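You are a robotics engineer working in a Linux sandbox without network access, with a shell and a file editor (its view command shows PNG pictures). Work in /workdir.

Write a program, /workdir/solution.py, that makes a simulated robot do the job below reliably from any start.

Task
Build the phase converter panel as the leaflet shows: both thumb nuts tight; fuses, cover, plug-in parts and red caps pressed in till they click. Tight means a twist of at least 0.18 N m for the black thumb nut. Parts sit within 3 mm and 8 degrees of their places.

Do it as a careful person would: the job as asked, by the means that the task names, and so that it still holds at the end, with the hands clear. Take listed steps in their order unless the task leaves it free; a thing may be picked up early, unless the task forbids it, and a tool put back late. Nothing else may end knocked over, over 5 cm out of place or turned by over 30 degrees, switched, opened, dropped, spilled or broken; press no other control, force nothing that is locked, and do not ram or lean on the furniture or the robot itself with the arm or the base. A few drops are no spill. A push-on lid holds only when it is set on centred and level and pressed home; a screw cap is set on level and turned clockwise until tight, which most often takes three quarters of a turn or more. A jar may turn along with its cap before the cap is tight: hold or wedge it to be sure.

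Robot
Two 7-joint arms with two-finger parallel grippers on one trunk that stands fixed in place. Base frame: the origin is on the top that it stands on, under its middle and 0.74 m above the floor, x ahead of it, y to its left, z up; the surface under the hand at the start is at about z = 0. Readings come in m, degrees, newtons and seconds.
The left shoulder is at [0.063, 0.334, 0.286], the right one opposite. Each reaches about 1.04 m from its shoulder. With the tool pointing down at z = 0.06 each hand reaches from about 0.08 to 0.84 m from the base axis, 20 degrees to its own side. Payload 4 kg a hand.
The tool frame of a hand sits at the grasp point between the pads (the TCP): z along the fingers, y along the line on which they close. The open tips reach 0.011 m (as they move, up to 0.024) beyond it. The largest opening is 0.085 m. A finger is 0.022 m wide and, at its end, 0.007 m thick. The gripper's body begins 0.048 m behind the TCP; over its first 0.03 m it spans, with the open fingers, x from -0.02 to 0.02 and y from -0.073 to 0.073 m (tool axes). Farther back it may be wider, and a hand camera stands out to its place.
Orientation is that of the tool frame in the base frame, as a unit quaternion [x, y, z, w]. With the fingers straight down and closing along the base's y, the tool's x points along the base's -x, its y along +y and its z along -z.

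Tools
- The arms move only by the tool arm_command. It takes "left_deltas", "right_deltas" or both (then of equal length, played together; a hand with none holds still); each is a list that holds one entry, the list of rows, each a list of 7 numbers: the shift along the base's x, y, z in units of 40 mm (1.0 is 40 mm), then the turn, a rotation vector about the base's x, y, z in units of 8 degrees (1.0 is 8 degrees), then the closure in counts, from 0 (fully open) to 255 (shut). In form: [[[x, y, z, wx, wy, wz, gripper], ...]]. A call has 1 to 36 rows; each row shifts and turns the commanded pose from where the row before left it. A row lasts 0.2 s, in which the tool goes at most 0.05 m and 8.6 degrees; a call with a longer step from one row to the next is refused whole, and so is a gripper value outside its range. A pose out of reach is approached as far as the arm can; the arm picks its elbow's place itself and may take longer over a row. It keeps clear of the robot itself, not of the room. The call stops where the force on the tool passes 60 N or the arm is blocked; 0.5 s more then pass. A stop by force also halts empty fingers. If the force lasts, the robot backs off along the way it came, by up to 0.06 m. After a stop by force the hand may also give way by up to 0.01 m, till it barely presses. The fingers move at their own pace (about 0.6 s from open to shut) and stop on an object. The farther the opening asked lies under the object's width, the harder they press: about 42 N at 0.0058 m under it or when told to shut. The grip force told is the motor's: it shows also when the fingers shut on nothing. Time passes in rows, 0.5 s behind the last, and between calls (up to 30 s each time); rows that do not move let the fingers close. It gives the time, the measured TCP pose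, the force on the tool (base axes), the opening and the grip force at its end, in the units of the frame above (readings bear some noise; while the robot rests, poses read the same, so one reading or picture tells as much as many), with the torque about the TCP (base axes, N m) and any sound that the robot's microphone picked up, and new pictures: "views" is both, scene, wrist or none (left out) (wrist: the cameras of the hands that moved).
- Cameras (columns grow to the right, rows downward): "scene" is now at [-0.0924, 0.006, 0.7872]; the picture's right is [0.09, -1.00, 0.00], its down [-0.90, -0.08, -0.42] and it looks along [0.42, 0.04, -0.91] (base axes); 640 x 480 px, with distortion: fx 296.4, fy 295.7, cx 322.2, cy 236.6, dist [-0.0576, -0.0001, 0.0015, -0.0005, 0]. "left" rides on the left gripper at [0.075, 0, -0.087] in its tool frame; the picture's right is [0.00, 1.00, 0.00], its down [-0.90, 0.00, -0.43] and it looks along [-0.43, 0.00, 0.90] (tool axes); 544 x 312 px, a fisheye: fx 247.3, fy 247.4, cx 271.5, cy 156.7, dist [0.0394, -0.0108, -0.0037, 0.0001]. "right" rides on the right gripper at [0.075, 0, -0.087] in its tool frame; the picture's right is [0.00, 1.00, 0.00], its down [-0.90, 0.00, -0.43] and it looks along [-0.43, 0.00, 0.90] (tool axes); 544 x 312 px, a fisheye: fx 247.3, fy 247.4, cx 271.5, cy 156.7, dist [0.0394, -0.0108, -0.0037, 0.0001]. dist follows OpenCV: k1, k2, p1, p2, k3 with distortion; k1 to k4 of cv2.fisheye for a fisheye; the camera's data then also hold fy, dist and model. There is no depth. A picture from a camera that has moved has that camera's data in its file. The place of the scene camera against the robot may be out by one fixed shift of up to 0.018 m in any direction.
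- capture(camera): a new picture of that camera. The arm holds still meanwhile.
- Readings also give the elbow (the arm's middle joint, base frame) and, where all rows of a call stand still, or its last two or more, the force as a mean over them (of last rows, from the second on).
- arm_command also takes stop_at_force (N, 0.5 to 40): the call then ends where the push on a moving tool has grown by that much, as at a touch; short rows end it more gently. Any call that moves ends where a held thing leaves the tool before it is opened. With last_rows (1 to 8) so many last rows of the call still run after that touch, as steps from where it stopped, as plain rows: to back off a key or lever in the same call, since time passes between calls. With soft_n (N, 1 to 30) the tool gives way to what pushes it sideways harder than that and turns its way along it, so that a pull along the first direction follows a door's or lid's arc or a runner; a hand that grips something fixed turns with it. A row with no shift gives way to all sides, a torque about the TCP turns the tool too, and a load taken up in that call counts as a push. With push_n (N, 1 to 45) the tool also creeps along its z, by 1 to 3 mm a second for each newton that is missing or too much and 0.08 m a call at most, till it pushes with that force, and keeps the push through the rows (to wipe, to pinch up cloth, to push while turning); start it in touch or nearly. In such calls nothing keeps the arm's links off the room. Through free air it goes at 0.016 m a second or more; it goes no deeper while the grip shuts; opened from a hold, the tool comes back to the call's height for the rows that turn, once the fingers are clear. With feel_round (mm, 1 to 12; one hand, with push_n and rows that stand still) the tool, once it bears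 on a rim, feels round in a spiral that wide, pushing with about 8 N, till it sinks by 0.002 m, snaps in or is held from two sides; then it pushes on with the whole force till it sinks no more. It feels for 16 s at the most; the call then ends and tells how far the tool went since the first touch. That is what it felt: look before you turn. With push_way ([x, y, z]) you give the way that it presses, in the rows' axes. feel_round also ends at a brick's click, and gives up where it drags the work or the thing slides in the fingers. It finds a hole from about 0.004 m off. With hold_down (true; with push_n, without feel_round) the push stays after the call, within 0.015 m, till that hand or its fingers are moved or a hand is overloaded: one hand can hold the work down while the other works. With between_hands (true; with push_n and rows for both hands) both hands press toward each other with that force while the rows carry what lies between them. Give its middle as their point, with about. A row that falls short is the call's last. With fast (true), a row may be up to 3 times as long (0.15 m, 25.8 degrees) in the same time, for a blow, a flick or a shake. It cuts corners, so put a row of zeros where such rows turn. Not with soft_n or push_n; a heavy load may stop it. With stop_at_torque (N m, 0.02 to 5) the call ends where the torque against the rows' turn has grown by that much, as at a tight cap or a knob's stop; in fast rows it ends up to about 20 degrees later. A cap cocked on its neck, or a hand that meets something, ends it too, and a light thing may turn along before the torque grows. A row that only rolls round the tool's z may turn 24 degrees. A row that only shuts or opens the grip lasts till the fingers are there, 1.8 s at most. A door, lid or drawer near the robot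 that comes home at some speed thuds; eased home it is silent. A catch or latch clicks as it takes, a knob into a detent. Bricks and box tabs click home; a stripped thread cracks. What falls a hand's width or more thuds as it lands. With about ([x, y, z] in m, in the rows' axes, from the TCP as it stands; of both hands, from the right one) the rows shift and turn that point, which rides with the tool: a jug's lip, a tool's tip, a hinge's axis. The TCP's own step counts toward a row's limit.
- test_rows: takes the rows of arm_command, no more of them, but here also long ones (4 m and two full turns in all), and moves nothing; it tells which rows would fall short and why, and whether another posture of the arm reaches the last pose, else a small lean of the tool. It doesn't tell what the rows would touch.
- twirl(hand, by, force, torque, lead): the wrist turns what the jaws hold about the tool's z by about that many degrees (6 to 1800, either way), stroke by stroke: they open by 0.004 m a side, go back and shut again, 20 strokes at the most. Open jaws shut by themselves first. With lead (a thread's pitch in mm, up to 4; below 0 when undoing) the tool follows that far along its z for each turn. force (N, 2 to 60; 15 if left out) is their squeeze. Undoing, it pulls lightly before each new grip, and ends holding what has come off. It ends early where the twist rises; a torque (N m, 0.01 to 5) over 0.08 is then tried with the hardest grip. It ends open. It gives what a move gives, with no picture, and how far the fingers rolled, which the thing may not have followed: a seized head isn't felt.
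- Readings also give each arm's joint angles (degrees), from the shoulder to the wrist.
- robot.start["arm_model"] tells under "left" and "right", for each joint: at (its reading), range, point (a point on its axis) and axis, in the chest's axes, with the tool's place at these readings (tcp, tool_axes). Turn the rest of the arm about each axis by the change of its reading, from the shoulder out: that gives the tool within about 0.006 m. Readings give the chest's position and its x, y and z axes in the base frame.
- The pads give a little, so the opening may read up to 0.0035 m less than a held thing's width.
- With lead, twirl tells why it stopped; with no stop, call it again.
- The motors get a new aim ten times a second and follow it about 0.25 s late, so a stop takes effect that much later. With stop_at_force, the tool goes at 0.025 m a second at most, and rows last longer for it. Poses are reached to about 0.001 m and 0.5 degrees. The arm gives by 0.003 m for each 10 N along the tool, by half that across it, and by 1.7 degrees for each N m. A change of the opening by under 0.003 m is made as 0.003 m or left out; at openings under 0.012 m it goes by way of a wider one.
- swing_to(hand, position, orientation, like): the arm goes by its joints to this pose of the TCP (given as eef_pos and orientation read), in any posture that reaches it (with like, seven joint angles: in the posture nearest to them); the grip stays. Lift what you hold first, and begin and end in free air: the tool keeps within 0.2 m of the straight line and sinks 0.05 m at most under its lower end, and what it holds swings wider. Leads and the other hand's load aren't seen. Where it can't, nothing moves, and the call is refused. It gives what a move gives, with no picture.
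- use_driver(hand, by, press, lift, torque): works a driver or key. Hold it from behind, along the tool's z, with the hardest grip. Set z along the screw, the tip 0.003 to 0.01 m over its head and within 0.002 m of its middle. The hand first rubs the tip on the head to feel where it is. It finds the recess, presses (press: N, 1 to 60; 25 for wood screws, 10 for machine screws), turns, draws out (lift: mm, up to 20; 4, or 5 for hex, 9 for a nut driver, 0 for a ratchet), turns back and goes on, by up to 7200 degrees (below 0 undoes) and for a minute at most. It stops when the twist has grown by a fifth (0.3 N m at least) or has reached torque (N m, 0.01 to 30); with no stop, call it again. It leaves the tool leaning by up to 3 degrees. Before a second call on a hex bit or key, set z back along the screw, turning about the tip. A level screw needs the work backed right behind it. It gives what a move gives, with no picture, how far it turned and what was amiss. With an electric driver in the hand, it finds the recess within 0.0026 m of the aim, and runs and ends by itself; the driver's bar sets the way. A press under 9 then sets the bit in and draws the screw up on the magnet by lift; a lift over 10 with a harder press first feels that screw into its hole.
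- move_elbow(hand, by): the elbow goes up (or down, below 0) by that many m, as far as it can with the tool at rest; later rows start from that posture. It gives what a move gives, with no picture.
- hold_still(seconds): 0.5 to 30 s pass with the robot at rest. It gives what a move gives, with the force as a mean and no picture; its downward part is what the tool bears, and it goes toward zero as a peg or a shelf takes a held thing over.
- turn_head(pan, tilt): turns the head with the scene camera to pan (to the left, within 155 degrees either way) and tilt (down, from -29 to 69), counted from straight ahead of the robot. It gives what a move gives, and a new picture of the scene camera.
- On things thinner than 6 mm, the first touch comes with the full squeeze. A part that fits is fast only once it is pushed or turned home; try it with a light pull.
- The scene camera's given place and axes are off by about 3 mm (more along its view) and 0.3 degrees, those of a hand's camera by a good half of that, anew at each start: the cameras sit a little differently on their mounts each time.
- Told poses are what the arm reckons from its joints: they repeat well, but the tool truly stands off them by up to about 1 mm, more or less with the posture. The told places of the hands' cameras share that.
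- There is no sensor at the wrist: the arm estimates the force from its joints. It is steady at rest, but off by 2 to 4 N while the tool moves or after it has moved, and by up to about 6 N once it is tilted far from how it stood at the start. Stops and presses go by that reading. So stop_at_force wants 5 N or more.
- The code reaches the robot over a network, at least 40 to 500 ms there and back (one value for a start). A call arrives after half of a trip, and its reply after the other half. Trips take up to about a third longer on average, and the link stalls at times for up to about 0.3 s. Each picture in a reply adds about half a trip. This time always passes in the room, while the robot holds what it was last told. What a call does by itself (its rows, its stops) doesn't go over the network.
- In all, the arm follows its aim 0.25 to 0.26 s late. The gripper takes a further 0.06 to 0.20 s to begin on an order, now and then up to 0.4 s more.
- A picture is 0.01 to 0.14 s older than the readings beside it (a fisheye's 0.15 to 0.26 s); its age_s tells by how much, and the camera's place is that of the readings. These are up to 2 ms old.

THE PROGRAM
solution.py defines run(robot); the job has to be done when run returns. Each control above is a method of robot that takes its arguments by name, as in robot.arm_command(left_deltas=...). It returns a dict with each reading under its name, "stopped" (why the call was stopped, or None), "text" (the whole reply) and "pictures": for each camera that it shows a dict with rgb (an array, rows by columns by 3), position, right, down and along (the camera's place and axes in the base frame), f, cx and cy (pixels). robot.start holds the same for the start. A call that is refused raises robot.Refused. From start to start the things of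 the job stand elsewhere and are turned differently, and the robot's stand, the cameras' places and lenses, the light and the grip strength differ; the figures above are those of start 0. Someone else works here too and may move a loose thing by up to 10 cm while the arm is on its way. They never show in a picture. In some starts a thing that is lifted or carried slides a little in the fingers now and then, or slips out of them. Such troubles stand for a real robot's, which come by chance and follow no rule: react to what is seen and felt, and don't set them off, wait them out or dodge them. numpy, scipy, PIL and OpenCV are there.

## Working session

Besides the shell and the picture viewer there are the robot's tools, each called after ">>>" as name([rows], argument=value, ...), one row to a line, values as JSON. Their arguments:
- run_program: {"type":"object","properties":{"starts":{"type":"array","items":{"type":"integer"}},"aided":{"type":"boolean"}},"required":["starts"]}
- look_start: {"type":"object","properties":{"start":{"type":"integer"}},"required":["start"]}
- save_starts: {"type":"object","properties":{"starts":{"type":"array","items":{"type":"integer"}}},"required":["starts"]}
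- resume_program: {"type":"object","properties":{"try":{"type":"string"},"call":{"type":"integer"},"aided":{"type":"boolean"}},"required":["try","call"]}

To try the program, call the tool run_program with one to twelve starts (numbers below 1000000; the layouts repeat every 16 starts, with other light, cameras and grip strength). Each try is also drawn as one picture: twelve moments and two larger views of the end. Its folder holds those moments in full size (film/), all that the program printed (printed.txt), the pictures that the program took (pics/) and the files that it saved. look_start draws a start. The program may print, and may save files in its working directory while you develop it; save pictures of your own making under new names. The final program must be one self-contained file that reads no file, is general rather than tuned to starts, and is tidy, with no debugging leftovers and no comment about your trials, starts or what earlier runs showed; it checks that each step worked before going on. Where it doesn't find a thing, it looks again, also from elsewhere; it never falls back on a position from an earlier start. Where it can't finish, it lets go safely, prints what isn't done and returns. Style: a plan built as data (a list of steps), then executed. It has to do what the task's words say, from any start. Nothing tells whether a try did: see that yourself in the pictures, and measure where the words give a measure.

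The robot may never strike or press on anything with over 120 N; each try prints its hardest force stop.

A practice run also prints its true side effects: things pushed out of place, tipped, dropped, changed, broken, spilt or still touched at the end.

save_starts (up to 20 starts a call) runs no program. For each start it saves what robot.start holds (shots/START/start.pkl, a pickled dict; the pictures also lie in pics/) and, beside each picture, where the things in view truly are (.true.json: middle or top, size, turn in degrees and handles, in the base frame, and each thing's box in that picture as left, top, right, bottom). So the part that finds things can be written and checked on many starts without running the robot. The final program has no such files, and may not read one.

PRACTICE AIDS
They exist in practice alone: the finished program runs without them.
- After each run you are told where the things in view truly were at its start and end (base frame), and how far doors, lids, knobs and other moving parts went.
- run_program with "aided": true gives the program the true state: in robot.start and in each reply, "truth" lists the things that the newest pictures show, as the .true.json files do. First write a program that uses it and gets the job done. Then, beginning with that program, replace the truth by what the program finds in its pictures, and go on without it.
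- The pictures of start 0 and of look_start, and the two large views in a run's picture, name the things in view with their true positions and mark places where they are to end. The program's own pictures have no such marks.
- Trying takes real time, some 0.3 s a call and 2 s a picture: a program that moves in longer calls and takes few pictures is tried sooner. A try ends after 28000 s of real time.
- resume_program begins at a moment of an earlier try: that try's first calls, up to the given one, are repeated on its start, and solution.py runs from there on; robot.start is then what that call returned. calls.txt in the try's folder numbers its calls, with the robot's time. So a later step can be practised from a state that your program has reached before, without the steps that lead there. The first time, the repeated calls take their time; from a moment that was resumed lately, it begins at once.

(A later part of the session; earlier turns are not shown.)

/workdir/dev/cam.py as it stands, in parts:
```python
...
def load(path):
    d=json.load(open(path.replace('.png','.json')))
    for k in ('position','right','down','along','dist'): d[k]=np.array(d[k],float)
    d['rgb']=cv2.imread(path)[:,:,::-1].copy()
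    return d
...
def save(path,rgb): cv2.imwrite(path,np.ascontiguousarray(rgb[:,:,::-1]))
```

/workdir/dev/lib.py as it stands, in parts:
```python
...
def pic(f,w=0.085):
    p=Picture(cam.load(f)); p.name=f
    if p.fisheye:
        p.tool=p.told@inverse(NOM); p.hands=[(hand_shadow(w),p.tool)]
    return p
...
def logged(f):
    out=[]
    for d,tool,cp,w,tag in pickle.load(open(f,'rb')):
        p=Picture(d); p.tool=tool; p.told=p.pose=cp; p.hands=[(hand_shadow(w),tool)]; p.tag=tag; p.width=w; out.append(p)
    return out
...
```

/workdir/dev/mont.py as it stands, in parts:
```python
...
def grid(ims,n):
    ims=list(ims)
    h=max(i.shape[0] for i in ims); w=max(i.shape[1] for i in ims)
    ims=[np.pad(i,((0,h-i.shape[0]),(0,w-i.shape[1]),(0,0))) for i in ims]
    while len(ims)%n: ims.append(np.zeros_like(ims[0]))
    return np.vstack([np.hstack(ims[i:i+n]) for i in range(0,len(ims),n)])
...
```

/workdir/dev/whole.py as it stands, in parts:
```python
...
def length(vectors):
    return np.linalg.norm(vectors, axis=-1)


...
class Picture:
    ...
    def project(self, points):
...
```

View /workdir/pics/a.png

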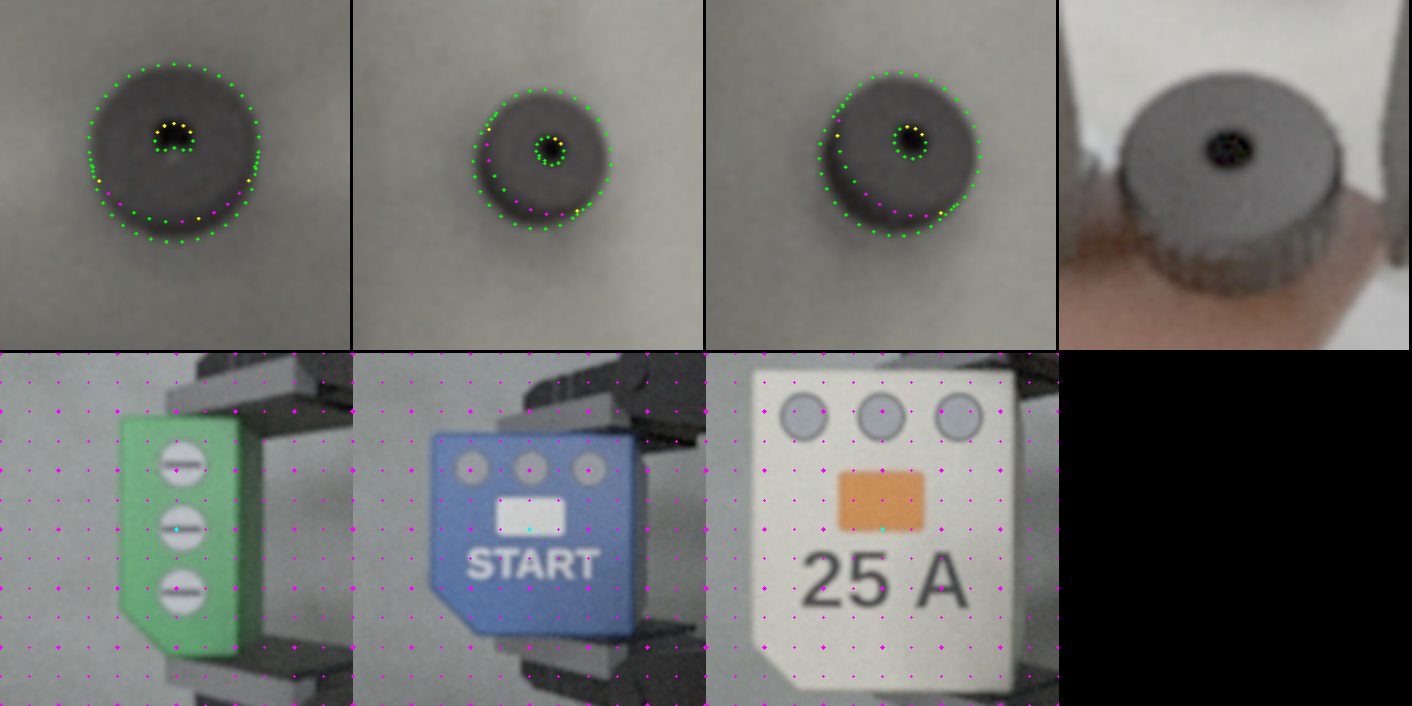

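```bash
cd /workdir/dev
python - <<'E'
from lib import *
for s in range(16):
    T={}
    for f in glob.glob(f'../shots/{s}/pics/*.true.json'):
        for t in json.load(open(f))['things']: T[(t['name'],*t['centre'])]=t
    st=pickle.load(open(f'../shots/{s}/start.pkl','rb')); o=[]
    for t in T.values():
        c=np.array(t['centre'][:2]); d=[length(c-b) for b in ((.06,.33),(.06,-.33),(0,0))]
        if min(d[:2])<0.2 or d[2]<0.15: o.append(f"{t['name'].split()[-1][:4]}({c[0]:.2f},{c[1]:.2f})d{min(d)*1000:.0f}")
    print(s,len(T),st['chest position'],np.round(st['chest axes'][0][1],4),*o)
E
python - <<'E'
import sys; sys.path.insert(0,'/workdir/dev')
from lib import *
L=logged('/workdir/runs/014_start11/right.pkl')+logged('/workdir/runs/012_start8/left.pkl')
ims=[]
for s in (5,10,12,0):
    p=pic(f'/workdir/shots/{s}/pics/000_scene.png'); im=(255*(p.rgb/255)**.7).astype(np.uint8); im=cv2.resize(im,None,fx=2,fy=2,interpolation=cv2.INTER_CUBIC)
    a=np.linspace(0,6.283,40)
    for y in (.33,-.33):
        for z,r,c in ((0,.05,(255,0,0)),(.14,.05,(0,255,0)),(.2858,.07,(0,0,255))):
            for q in p.project(np.column_stack([.06+r*np.cos(a),y+r*np.sin(a),0*a+z])): cv2.circle(im,tuple((q*2).astype(int)),1,c,-1)
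    ims.append(im[330:760])
save('/workdir/pics/a.png',grid(ims[:3],1))
E
```

```text
0 16 [0.0001, 0.0, 0.2858] 0.0004 fuse(0.13,-0.24)d112
1 16 [0.0, 0.0, 0.2857] 0.0004 chas(0.11,0.16)d175 capa(0.23,0.30)d175 stra(0.16,0.39)d116
2 16 [-0.0, 0.0001, 0.2858] 0.0004 cap(0.20,0.34)d135
3 16 [-0.0001, -0.0002, 0.2859] 0.0 capa(0.10,0.19)d149 rela(0.17,-0.24)d147
4 16 [-0.0, 0.0001, 0.2857] 0.0004 cap(0.21,0.24)d178 nut(0.15,-0.38)d102
5 16 [0.0001, 0.0001, 0.2857] 0.0 capa(0.15,0.30)d95 cap(0.11,0.06)d126 cont(0.17,-0.33)d110
6 16 [0.0, -0.0001, 0.2859] 0.0004 cap(0.15,0.33)d89 cap(0.25,0.33)d189 fuse(0.14,-0.18)d165 fuse(0.20,-0.33)d145
7 16 [-0.0, 0.0002, 0.2857] 0.0004 stra(0.22,0.27)d173 fuse(0.12,-0.23)d115
8 16 [0.0001, 0.0002, 0.286] 0.0004 cap(0.06,0.14)d147 fuse(0.14,0.01)d141
9 16 [-0.0001, -0.0001, 0.2859] 0.0004 capa(0.21,0.23)d183 rela(0.15,-0.23)d131 bloc(0.16,-0.40)d122
10 16 [-0.0, -0.0001, 0.2858] 0.0 stra(0.18,0.38)d125 cap(0.09,0.14)d164 bloc(0.06,-0.24)d92 fuse(0.15,-0.28)d100
11 16 [-0.0, 0.0, 0.2857] 0.0004 stra(0.19,0.25)d151
12 16 [-0.0001, -0.0001, 0.2859] 0.0004 nut(0.09,-0.26)d78
13 16 [-0.0001, -0.0001, 0.2857] 0.0004 cap(0.16,0.32)d104 cont(0.13,-0.05)d141
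14 16 [-0.0002, -0.0, 0.2859] 0.0 fuse(0.11,0.19)d147
15 16 [0.0, -0.0, 0.2858] 0.0004 cap(0.14,0.25)d108 cont(0.06,-0.13)d141 fuse(0.10,-0.24)d102
```

View /workdir/pics/a.png

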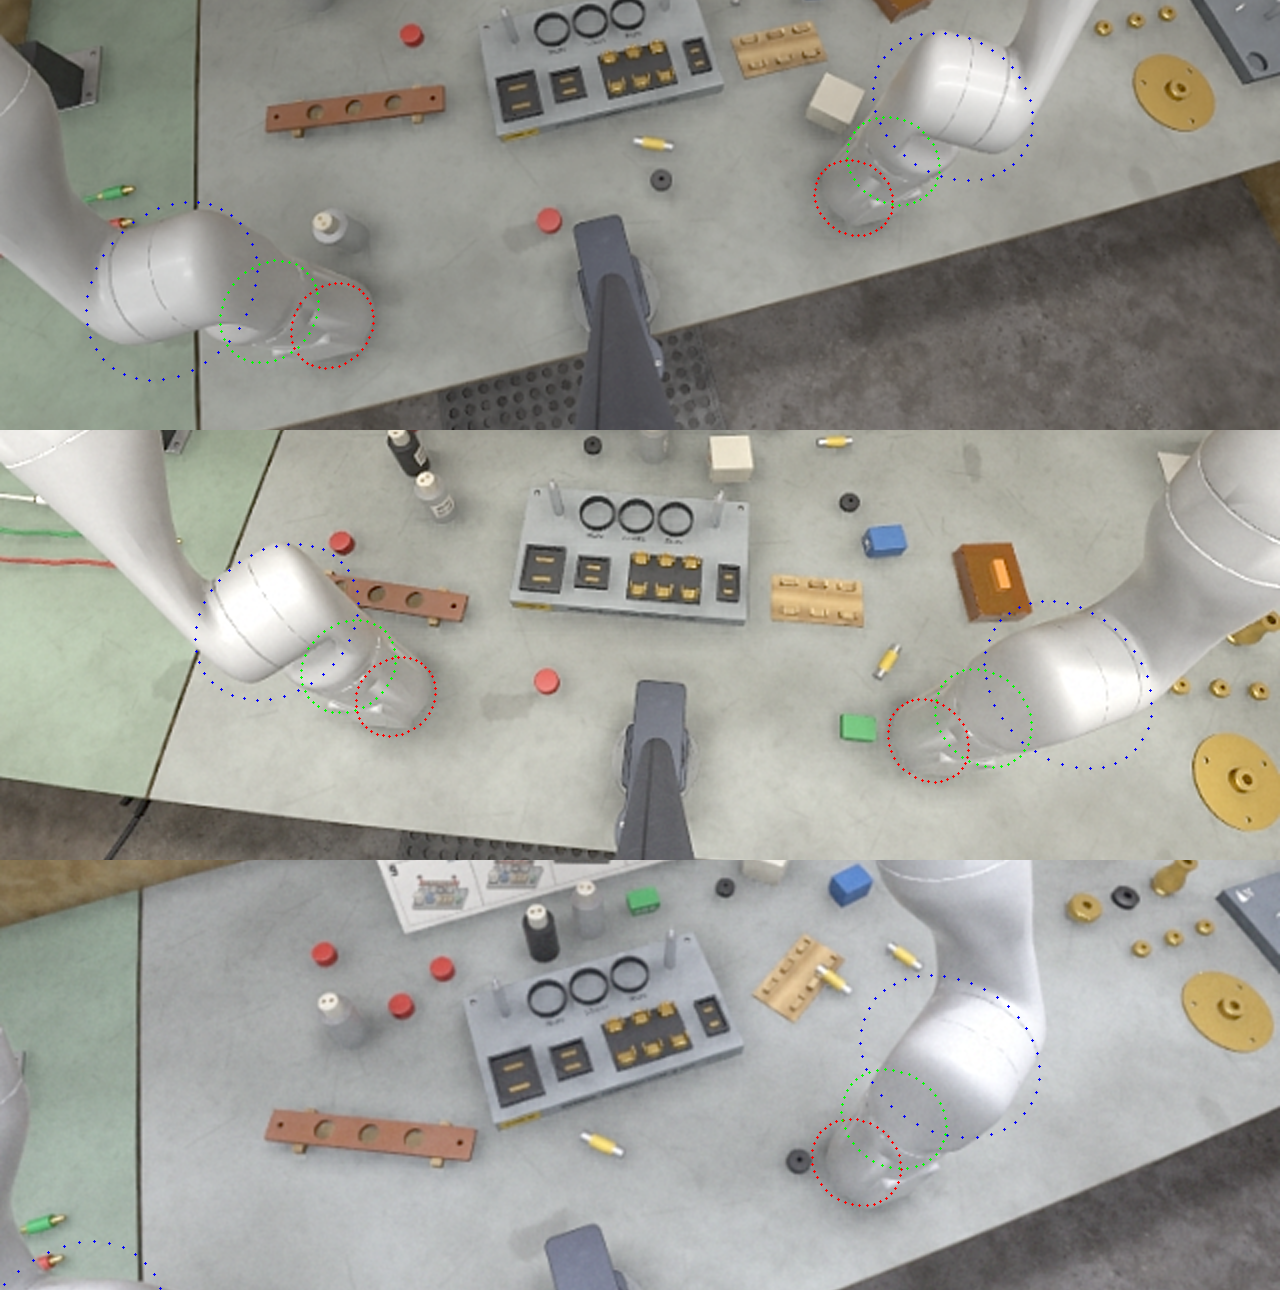

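```bash
cd /workdir && ls -la . src dev && cat mk.sh && wc -l src/*.py dev/*.py
```

```text
.:
total 72
drwxr-xr-x  8 agent agent  4096 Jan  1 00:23 .
drwxr-xr-x 22 root  root   4096 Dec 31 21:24 ..
drwxr-xr-x  2 agent agent  4096 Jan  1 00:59 dev
-rwxr-xr-x  1 agent agent   119 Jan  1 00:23 mk.sh
drwxr-xr-x  2 agent agent  4096 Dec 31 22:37 pics
drwxr-xr-x 15 agent agent  4096 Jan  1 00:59 runs
drwxr-xr-x 18 agent agent  4096 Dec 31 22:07 shots
-rw-r--r--  1 agent agent 30216 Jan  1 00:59 solution.py
drwxr-xr-x  2 agent agent  4096 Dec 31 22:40 src
drwxr-xr-x  3 agent agent  4096 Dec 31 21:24 start0

dev:
total 148
drwxr-xr-x 2 agent agent  4096 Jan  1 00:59 .
drwxr-xr-x 8 agent agent  4096 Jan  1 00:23 ..
-rw-r--r-- 1 agent agent  2748 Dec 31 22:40 ba.py
-rw-r--r-- 1 agent agent  2104 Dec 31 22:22 cam.py
-rw-r--r-- 1 agent agent  1620 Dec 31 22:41 chas.pkl
-rw-r--r-- 1 agent agent  2071 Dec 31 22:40 chas.py
-rw-r--r-- 1 agent agent  1726 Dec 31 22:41 chas1.0.pkl
-rw-r--r-- 1 agent agent  1726 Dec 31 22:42 chas1.6.pkl
-rw-r--r-- 1 agent agent  1726 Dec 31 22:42 chas2.2.pkl
-rw-r--r-- 1 agent agent  1436 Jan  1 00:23 e1.py
-rw-r--r-- 1 agent agent  1893 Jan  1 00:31 e2.py
-rw-r--r-- 1 agent agent  2836 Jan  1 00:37 e3.py
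-rw-r--r-- 1 agent agent  4078 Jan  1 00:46 e4.py
-rw-r--r-- 1 agent agent  3173 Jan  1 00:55 e5.py
-rw-r--r-- 1 agent agent  3242 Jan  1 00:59 e6.py
-rw-r--r-- 1 agent agent  2932 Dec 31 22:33 ex.py
-rw-r--r-- 1 agent agent  4314 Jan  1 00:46 exbase.py
-rw-r--r-- 1 agent agent  2497 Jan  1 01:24 lib.py
-rw-r--r-- 1 agent agent   278 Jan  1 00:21 m0r.pkl
-rw-r--r-- 1 agent agent  1346 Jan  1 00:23 models0.py
-rw-r--r-- 1 agent agent  1370 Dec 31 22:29 mont.py
-rw-r--r-- 1 agent agent  2152 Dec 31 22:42 o1
-rw-r--r-- 1 agent agent  2148 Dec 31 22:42 o2
-rw-r--r-- 1 agent agent   850 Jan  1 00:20 parts.py
-rw-r--r-- 1 agent agent  1239 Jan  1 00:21 parts2.py
-rw-r--r-- 1 agent agent  1838 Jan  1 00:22 parts3.py
-rw-r--r-- 1 agent agent   921 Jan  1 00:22 plugs.pkl
-rw-r--r-- 1 agent agent  1552 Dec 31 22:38 sweep.py
-rw-r--r-- 1 agent agent   608 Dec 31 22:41 t1.py
-rw-r--r-- 1 agent agent   789 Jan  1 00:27 t2.py
-rw-r--r-- 1 agent agent 21314 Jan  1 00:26 whole.py

src:
total 36
drwxr-xr-x 2 agent agent 4096 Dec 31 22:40 .
drwxr-xr-x 8 agent agent 4096 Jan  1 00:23 ..
-rw-r--r-- 1 agent agent 2541 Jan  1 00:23 a_base.py
-rw-r--r-- 1 agent agent 3781 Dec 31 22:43 b_camera.py
-rw-r--r-- 1 agent agent 7443 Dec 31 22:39 c_solids.py
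-rw-r--r-- 1 agent agent  785 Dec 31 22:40 d_models.py
-rw-r--r-- 1 agent agent 6764 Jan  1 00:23 e_fit.py
#!/bin/bash
cd /workdir; cat src/*.py "$@" > solution.py; python -c "import ast;ast.parse(open('solution.py').read())"
   90 src/a_base.py
   84 src/b_camera.py
  146 src/c_solids.py
   17 src/d_models.py
  132 src/e_fit.py
   43 dev/ba.py
   45 dev/cam.py
   31 dev/chas.py
   21 dev/e1.py
   20 dev/e2.py
   29 dev/e3.py
   45 dev/e4.py
   38 dev/e5.py
   35 dev/e6.py
   48 dev/ex.py
   59 dev/exbase.py
   39 dev/lib.py
   19 dev/models0.py
   25 dev/mont.py
   16 dev/parts.py
   17 dev/parts2.py
   22 dev/parts3.py
   28 dev/sweep.py
   13 dev/t1.py
   10 dev/t2.py
  469 dev/whole.py
 1541 total
```

```bash
cd /workdir && cat src/a_base.py src/b_camera.py src/c_solids.py src/d_models.py src/e_fit.py
```

```text
"""Builds the phase converter panel as its leaflet shows.

The parts are found by their colours and measured by fitting solid models to the edges in the
hand cameras' pictures.  The job is the list PLAN at the end of this file: each step takes one
part, sets it in its place on the chassis, makes it fast and checks the result.

Lengths are in metres and angles in degrees.  A pose is a 4 x 4 matrix in the base frame.
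"""

from dataclasses import dataclass, field

import cv2
import numpy as np
from scipy.optimize import least_squares
from scipy.spatial.transform import Rotation

MM = 0.001
UP = np.array([0.0, 0.0, 1.0])


class Setback(Exception):
    """A step did not go as meant; it may be tried again after a new look."""


# ---------------------------------------------------------------------------------------------
# Poses
# ---------------------------------------------------------------------------------------------

def shift(x=0.0, y=0.0, z=0.0):
    pose = np.eye(4)
    pose[:3, 3] = x, y, z
    return pose


def turn(x=0.0, y=0.0, z=0.0):
    """The turn by a rotation vector."""
    pose = np.eye(4)
    pose[:3, :3] = Rotation.from_rotvec([x, y, z], degrees=True).as_matrix()
    return pose


def inverse(pose):
    back = np.eye(4)
    back[:3, :3] = pose[:3, :3].T
    back[:3, 3] = -pose[:3, :3].T @ pose[:3, 3]
    return back


def carry(pose, points):
    return np.asarray(points, float) @ pose[:3, :3].T + pose[:3, 3]


def spot(pose):
    return pose[:3, 3]


def turn_between(first, second):
    """The rotation vector, in base axes, that takes the first pose's axes to the second's."""
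    return Rotation.from_matrix(second[:3, :3] @ first[:3, :3].T).as_rotvec(degrees=True)


def length(vectors):
    return np.linalg.norm(vectors, axis=-1)


def unit(vectors):
    return vectors / np.maximum(length(vectors), 1e-12)[..., None]


def angle_between(first, second):
    return np.degrees(np.arccos(np.clip(unit(first) @ unit(second), -1, 1)))


def bearing(vector):
    return np.degrees(np.arctan2(vector[1], vector[0]))


def wrapped(angle):
    return (angle + 180) % 360 - 180


def hand_down(heading, lean=0.0):
    """A tool that points down and whose camera looks toward the heading; a lean tips it ahead."""
    return turn(z=heading) @ turn(y=180 - lean)


def twisted(pose, twist, frame):
    """The pose moved by a small shift (m) and turn (radians), given in the axes of a frame."""
    step = shift(*twist[:3]) @ turn(*np.degrees(twist[3:]))
    return frame @ step @ inverse(frame) @ pose


# ---------------------------------------------------------------------------------------------
# Cameras
# ---------------------------------------------------------------------------------------------

GAMMA = 2.2


class Picture:
    """A picture with its camera.  `hands` holds the bodies of the robot that hide some of it."""

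    def __init__(self, data, hands=()):
        self.rgb = np.asarray(data["rgb"])[..., :3].astype(np.float32)
        self.size = np.array(self.rgb.shape[1::-1])
        self.focal = np.array([data["f"], data.get("fy", data["f"])])
        self.centre = np.array([data["cx"], data["cy"]])
        self.dist = np.asarray(data.get("dist", np.zeros(5)), float)
        self.fisheye = data.get("model") == "fisheye"
        self.hands = list(hands)
        self.told = shift(*data["position"])
        axes = np.array([data["right"], data["down"], data["along"]], float).T
        self.told[:3, :3] = Rotation.from_matrix(axes).as_matrix()
        self.pose = self.told
        self.brightness = float(np.percentile(self.rgb[::4, ::4].mean(axis=2), 70))
        self.light = cv2.GaussianBlur((self.rgb / self.brightness) ** GAMMA, (0, 0), 0.6)

    def _stretch(self, angle):
        return 1 + np.polyval([*self.dist[3::-1], 0], angle ** 2)

    def _warp(self, flat):
        k1, k2, p1, p2, k3 = self.dist
        a, b = flat[..., 0], flat[..., 1]
        r2 = np.minimum(a * a + b * b, 3.0)
        skew = np.stack([2 * p1 * a * b + p2 * (r2 + 2 * a * a),
                         2 * p2 * a * b + p1 * (r2 + 2 * b * b)], axis=-1)
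        return flat * (1 + r2 * (k1 + r2 * (k2 + r2 * k3)))[..., None] + skew

    def project(self, points):
        seen = carry(inverse(self.pose), points)
        if self.fisheye:
            angle = np.minimum(np.arctan2(length(seen[..., :2]), seen[..., 2]), 1.6)
            flat = unit(seen[..., :2]) * (angle * self._stretch(angle))[..., None]
        else:
            flat = self._warp(seen[..., :2] / np.maximum(seen[..., 2:], 1e-3))
        return flat * self.focal + self.centre

    def rays(self, pixels):
        warped = (np.asarray(pixels, float) - self.centre) / self.focal
        if self.fisheye:
            angle = radius = length(warped)
            for _ in range(5):
                angle = radius / self._stretch(angle)
            sideways, ahead = unit(warped) * np.sin(angle)[..., None], np.cos(angle)
        else:
            sideways, ahead = warped, np.ones(warped.shape[:-1])
            for _ in range(12):
                sideways = sideways + warped - self._warp(sideways)
        return unit(np.concatenate([sideways, ahead[..., None]], axis=-1)) @ self.pose[:3, :3].T

    def on_level(self, pixels, height):
        """Where the pixels' rays meet a level plane."""
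        rays = self.rays(pixels)
        reach = (height - self.pose[2, 3]) / np.minimum(rays[..., 2], -1e-3)
        return spot(self.pose) + rays * reach[..., None]

    def shows(self, pixels, margin=2):
        inside = np.all((pixels >= margin) & (pixels <= self.size - 1 - margin), axis=-1)
        if self.fisheye:
            inside &= length(pixels - self.centre) < self.size[0] / 2 - 4 - margin
        return inside

    def scale_at(self, point):
        """Metres to a pixel."""
        return length(point - spot(self.pose)) / self.focal[0]


def sample(image, pixels):
    """The image's values at any array of pixel positions."""
    flat = np.asarray(pixels, np.float32).reshape(-1, 2)
    padded = np.concatenate([flat, np.zeros((256 - len(flat) % 256, 2), np.float32)])
    values = cv2.remap(image, padded.reshape(-1, 256, 2), None, cv2.INTER_LINEAR)
    values = values.reshape(len(padded), *image.shape[2:])[:len(flat)]
    return values.reshape(*np.shape(pixels)[:-1], *image.shape[2:])


# ---------------------------------------------------------------------------------------------
# Solids.  A body is a list of prisms along its z axis; their measures are written in mm.
# ---------------------------------------------------------------------------------------------

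COLOURS = {
    "bench": (128, 130, 126), "plate": (140, 144, 156), "black": (48, 48, 50),
    "gold": (200, 150, 55), "red": (195, 50, 45), "green": (55, 150, 65), "blue": (40, 85, 165),
    "cream": (215, 202, 180), "yellow": (200, 155, 30), "brown": (160, 95, 75),
    "amber": (125, 62, 18), "orange": (225, 115, 45), "steel": (150, 150, 152),
    "unknown": (np.nan, np.nan, np.nan),
}


class Circle:
    def __init__(self, radius, x=0.0, y=0.0):
        self.radius, self.centre = radius * MM, np.array([x, y]) * MM

    def span(self, origin, rays):
        """Where flat rays enter and leave the outline, and its outward normals there."""
        start = origin - self.centre
        square = np.maximum(np.sum(rays * rays, axis=1), 1e-12)
        middle = -(rays @ start) / square
        half2 = middle ** 2 - (start @ start - self.radius ** 2) / square
        half = np.where(half2 > 0, np.sqrt(np.abs(half2)), -1e3)
        enter, leave = middle - half, middle + half
        return enter, leave, unit(start + rays * enter[:, None]), unit(start + rays * leave[:, None])

    def rim(self, step):
        """Points along the outline and its direction there."""
        angles = np.linspace(0, 2 * np.pi, max(12, int(2 * np.pi * self.radius / step)), False)
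        out = np.column_stack([np.cos(angles), np.sin(angles)])
        return self.centre + self.radius * out, out[:, ::-1] * [-1, 1]

    def corners(self, eye):
        """The points at which upright edges show from the eye."""
        toward = eye - self.centre
        if length(toward) <= self.radius:
            return np.zeros((0, 2))
        angles = np.arctan2(*toward[::-1]) + np.arccos(self.radius / length(toward)) * np.array([1, -1])
        return self.centre + self.radius * np.column_stack([np.cos(angles), np.sin(angles)])


class Rect:
    """A rectangle; `cut` takes off its corner toward -x and -y."""

    def __init__(self, width, depth, x=0.0, y=0.0, cut=0.0):
        a, b = width / 2, depth / 2
        first = [(-a, cut - b), (cut - a, -b)] if cut else [(-a, -b)]
        self.centre = np.array([x, y]) * MM
        self.points = np.array(first + [(a, -b), (a, b), (-a, b)]) * MM + self.centre
        self.sides = np.roll(self.points, -1, axis=0) - self.points
        self.normals = unit(self.sides[:, ::-1] * [1, -1])

    def span(self, origin, rays):
        rate = rays @ self.normals.T
        rate[np.abs(rate) < 1e-12] = 1e-12
        reach = np.sum((self.points - origin) * self.normals, axis=1) / rate
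        enters, leaves = np.where(rate < 0, reach, -1e3), np.where(rate > 0, reach, 1e3)
        return (enters.max(axis=1), leaves.min(axis=1),
                self.normals[enters.argmax(axis=1)], self.normals[leaves.argmin(axis=1)])

    def rim(self, step):
        counts = np.maximum(1, np.round(length(self.sides) / step)).astype(int)
        side = np.repeat(np.arange(len(counts)), counts)
        share = np.concatenate([(np.arange(n) + 0.5) / n for n in counts])
        return self.points[side] + self.sides[side] * share[:, None], unit(self.sides)[side]

    def corners(self, _eye):
        return self.points


class Prism:
    def __init__(self, outline, low, high, colour, holes=()):
        self.outline, self.holes, self.colour = outline, holes, colour
        self.low, self.high = low * MM, high * MM
        self.middle = np.append(outline.centre, (self.low + self.high) / 2)
        widest = length(outline.rim(0.002)[0] - outline.centre).max() + 0.002
        self.reach = np.hypot(widest, (self.high - self.low) / 2)

    def hit(self, origin, rays):
        """How far each ray goes to meet the prism (inf if it misses), and the normal there."""
        climb = np.where(np.abs(rays[:, 2]) < 1e-9, 1e-9, rays[:, 2])
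        ends = (np.array([[self.low], [self.high]]) - origin[2]) / climb
        enter, leave, side, _ = self.outline.span(origin[:2], rays[:, :2])
        on_end = ends.min(axis=0) > enter
        enter, leave = np.maximum(enter, ends.min(axis=0)), np.minimum(leave, ends.max(axis=0))
        for hole in self.holes:
            first, last, _, wall = hole.span(origin[:2], rays[:, :2])
            through = (first <= enter) & (enter < last)
            enter, on_end = np.where(through, last, enter), on_end & ~through
            side = np.where(through[:, None], -wall, side)
        normals = np.column_stack([side * ~on_end[:, None], -np.sign(climb) * on_end])
        return np.where((enter < leave) & (enter > 0), enter, np.inf), normals

    def edges(self, eye, step):
        """Points on the prism's edges as the eye sees them, and the edges' directions."""
        points, ways = [], []
        count = max(1, round((self.high - self.low) / step))
        heights = self.low + (np.arange(count) + 0.5) / count * (self.high - self.low)
        for outline in (self.outline, *self.holes):
            rim, along = outline.rim(step)
            for height in (self.low, self.high) if self.high - self.low > MM / 2 else (self.high,):
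                points.append(np.column_stack([rim, np.full(len(rim), height)]))
                ways.append(np.column_stack([along, np.zeros(len(rim))]))
            for corner in outline.corners(eye[:2]) if count > 1 else ():
                points.append(np.column_stack([np.tile(corner, (count, 1)), heights]))
                ways.append(np.tile(UP, (count, 1)))
        return np.concatenate(points), np.concatenate(ways)

    def surface(self, step):
        """Points all over the prism's outside."""
        rim = self.outline.rim(step)[0]
        heights = np.linspace(self.low, self.high, 2 + int((self.high - self.low) / step))
        points = [np.column_stack([rim, np.full(len(rim), height)]) for height in heights]
        spokes = rim - self.outline.centre
        for share in np.arange(0, 1, step / length(spokes).min()) if not self.holes else ():
            ring = self.outline.centre + share * spokes[::int(1 / max(share, 0.1))]
            points += [np.column_stack([ring, np.full(len(ring), height)])
                       for height in (self.low, self.high)]
        return np.concatenate(points)


def cast(scene, origin, rays):
    """What rays meet in a scene of (body, pose) pairs.

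    Gives each ray's depth, the colour to expect there and the number of the body (-1: none).
    """
    depth = np.full(len(rays), np.inf)
    colour = np.tile(np.array(COLOURS["bench"], float), (len(rays), 1))
    owner = np.full(len(rays), -1)
    for number, (body, pose) in enumerate(scene):
        eye, ways = carry(inverse(pose), origin), rays @ pose[:3, :3]
        for prism in body:
            toward = prism.middle - eye
            near = np.flatnonzero(toward @ toward - (ways @ toward) ** 2 < prism.reach ** 2)
            if not len(near):
                continue
            reach, normals = prism.hit(eye, ways[near])
            closer = reach < depth[near]
            near = near[closer]
            shade = 0.6 + 0.4 * np.clip(normals[closer] @ pose[2, :3], 0, 1)
            depth[near], owner[near] = reach[closer], number
            colour[near] = shade[:, None] * COLOURS[prism.colour]
    return depth, colour, owner


def tip_reach(width):
    """How far the fingers' tips lie beyond the TCP at an opening."""
    return np.sqrt(0.0575 ** 2 - (width / 2 - 0.0055) ** 2) - 0.033


def hand_shadow(width):
    """The fingers as they hide things from the hand's own camera, drawn a little large."""
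    half, tip = width / 2 / MM, tip_reach(width) / MM
    body = [Prism(Rect(42, 90), -110, -46, "unknown")]
    for side in (-1, 1):
        body += [Prism(Rect(25, 10, 0, side * (half + 3.8)), tip - 42, tip + 1.5, "unknown"),
                 Prism(Rect(19, 8, 0, side * (half + 11)), tip - 42, tip - 3, "unknown"),
                 Prism(Rect(34, 36, 0, side * (half + 16)), tip - 62, tip - 37, "unknown"),
                 Prism(Rect(42, 70, 0, side * 42), -110, tip - 54, "unknown")]
    return body


# ---------------------------------------------------------------------------------------------
# Fitting a body's edges to pictures
# ---------------------------------------------------------------------------------------------

class Edges:
    """The edges of a body that should show in a picture, with the change of colour across each."""

    def __init__(self, picture, body, pose, others=()):
        eye = spot(picture.pose)
        step = max(3 * picture.scale_at(spot(pose)), 1.5 * MM)
        found = [prism.edges(carry(inverse(pose), eye), step) for prism in body]
        shiny = np.repeat([prism.colour == "steel" for prism in body], [len(p) for p, _ in found])
        self.picture = picture
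        self.points, self.ways = (np.concatenate(column) for column in zip(*found))
        pixels, across = self.lay(pose)
        keep = np.flatnonzero(picture.shows(pixels, 4))
        pixels, across = pixels[keep], across[keep]
        sight = carry(pose, self.points[keep]) - eye
        rays = [unit(sight), picture.rays(pixels + 1.3 * across), picture.rays(pixels - 1.3 * across)]
        depth, colour, _ = cast([(body, pose), *others, *picture.hands], eye, np.concatenate(rays))
        _, ahead, behind = np.split(colour, 3)
        contrast = np.nan_to_num(ahead - behind)
        seen = (depth[:len(keep)] > length(sight) - 0.8 * MM) & (length(contrast) > 25)
        keep = keep[seen]
        self.points, self.ways, self.shiny = self.points[keep], self.ways[keep], shiny[keep]
        self.contrast = contrast[seen]

    def lay(self, pose):
        """Each edge point's pixel, and the direction across the edge there."""
        pixels = self.picture.project(carry(pose, self.points))
        along = self.picture.project(carry(pose, self.points + 0.1 * MM * self.ways)) - pixels
        return pixels, unit(along)[:, ::-1] * [1, -1]

    def search(self, pose, reach):
        """Looks across each edge for its change of colour, up to `reach` pixels away."""
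        pixels, across = self.lay(pose)
        offsets = np.arange(-reach - 1, reach + 1.01, 0.5)
        line = pixels[:, None] + offsets[:, None] * across[:, None]
        along = (across[:, ::-1] * [1, -1])[:, None]
        profile = sum(sample(self.picture.light, line + k * along) for k in (-1, 0, 1)) / 3
        gain = 128 / GAMMA / np.maximum(profile.mean(axis=(1, 2)), 0.02) ** (1 - 1 / GAMMA)
        slope = (profile[:, 2:] - profile[:, :-2]) * gain[:, None, None]
        answer = np.einsum("nkc,nc->nk", slope, unit(self.contrast))
        answer[self.shiny] = length(slope[self.shiny])
        before, peak, after = answer[:, :-2], answer[:, 1:-1], answer[:, 2:]
        nearness = 1 - 0.5 * (offsets[2:-2] / reach) ** 2
        merit = np.where((peak >= before) & (peak > after), peak * nearness, 0)
        best = np.arange(len(pixels)), merit.argmax(axis=1)
        bend = np.minimum(before[best] - 2 * peak[best] + after[best], -1e-6)
        offset = offsets[2:-2][best[1]] + np.clip((before[best] - after[best]) / (4 * bend), -0.5, 0.5)
        self.across, self.aim = across, pixels + offset[:, None] * across
        self.weight = np.clip((merit[best] - 4) / 14, 0, 1) * np.where(self.shiny, 0.4, 1)

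    def misses(self, pose):
        """How many pixels each edge lies off, and how that changes as the point shifts."""
        points = carry(pose, self.points)
        pixels = self.picture.project(points)
        moved = self.picture.project(points[:, None] + 1e-5 * np.eye(3)) - pixels[:, None]
        rate = np.einsum("nkc,nc->nk", moved, self.across) / 1e-5
        return np.sum((self.aim - pixels) * self.across, axis=1), rate, points


def twist_rates(rate, points, frame):
    """How the misses change with a twist of the points in the axes of a frame."""
    axes = frame[:3, :3]
    return np.hstack([rate @ axes, np.cross(points - spot(frame), rate) @ axes])


def trust(miss, limit):
    return np.clip(1 - (miss / limit) ** 2, 0, 1) ** 2


def stiffness(play):
    """The weights that hold a twist within its play (three times mm, three times degrees)."""
    return 1 / (np.maximum(play, 1e-3) * np.repeat([MM, np.pi / 180], 3)) ** 2


@dataclass
class Fit:
    pose: np.ndarray
    score: float  # the share of the expected edges that were found in their places
    count: int


def normal_equations(view, pose, frame, limit):
    miss, rate, points = view.misses(pose)
    rates = twist_rates(rate, points, frame)
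    weighted = rates.T * view.weight * trust(miss, limit)
    return weighted @ rates, weighted @ miss


def fit_pose(pictures, body, pose, play, frame=None, others=(), reaches=(6, 3, 2)):
    """Moves a body within its play (in the axes of a frame) till its edges lie on the pictures'."""
    frame = shift(*spot(pose)) if frame is None else frame
    hold, twist, now, views = stiffness(play), np.zeros(6), pose, []
    for stage, reach in enumerate(reaches):
        if stage == 0 or reaches[stage - 1] > 3:
            views = [Edges(picture, body, now, others) for picture in pictures]
            views = [view for view in views if len(view.points) > 3]
        if not views:
            return Fit(now, 0.0, 0)
        for view in views:
            view.search(now, reach)
        for limit in np.array([2.0, 1.2, 0.8]) * reach:
            normal, pull = map(sum, zip(*(normal_equations(view, now, frame, limit) for view in views)))
            twist = twist + np.linalg.solve(normal + np.diag(hold), pull - hold * twist)
            now = twisted(pose, twist, frame)
    due = np.concatenate([np.minimum(length(view.contrast), 90) * np.where(view.shiny, 0.2, 1)
                          for view in views])
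    met = np.concatenate([(view.weight > 0.1) * trust(view.misses(now)[0], 2.0) for view in views])
    return Fit(now, float(due @ met / due.sum()), len(due))


def fit_mount(sightings, pose):
    """A hand camera's true place on its mount, from (told camera, fitted pose) of a thing at rest.

    Gives the mount's correction, the thing's pose and by how much the sightings still disagree.
    """
    def solved(values):
        return twisted(np.eye(4), values[:6], np.eye(4)), twisted(pose, values[6:], pose)

    def disagreement(values):
        mount, thing = solved(values)
        gaps = [inverse(thing) @ told @ mount @ inverse(told) @ seen for told, seen in sightings]
        return np.array([[*spot(gap) / MM, *turn_between(np.eye(4), gap) * 3] for gap in gaps])

    hold = np.sqrt(np.concatenate([stiffness([3, 3, 3, .3, .3, .3]), stiffness([20, 20, 0, 0, 0, 5])]))
    best = least_squares(lambda scaled: np.concatenate([disagreement(scaled / hold).ravel() / 0.3, scaled]),
                         np.zeros(12)).x / hold
    return *solved(best), float(np.abs(disagreement(best)).max())
```

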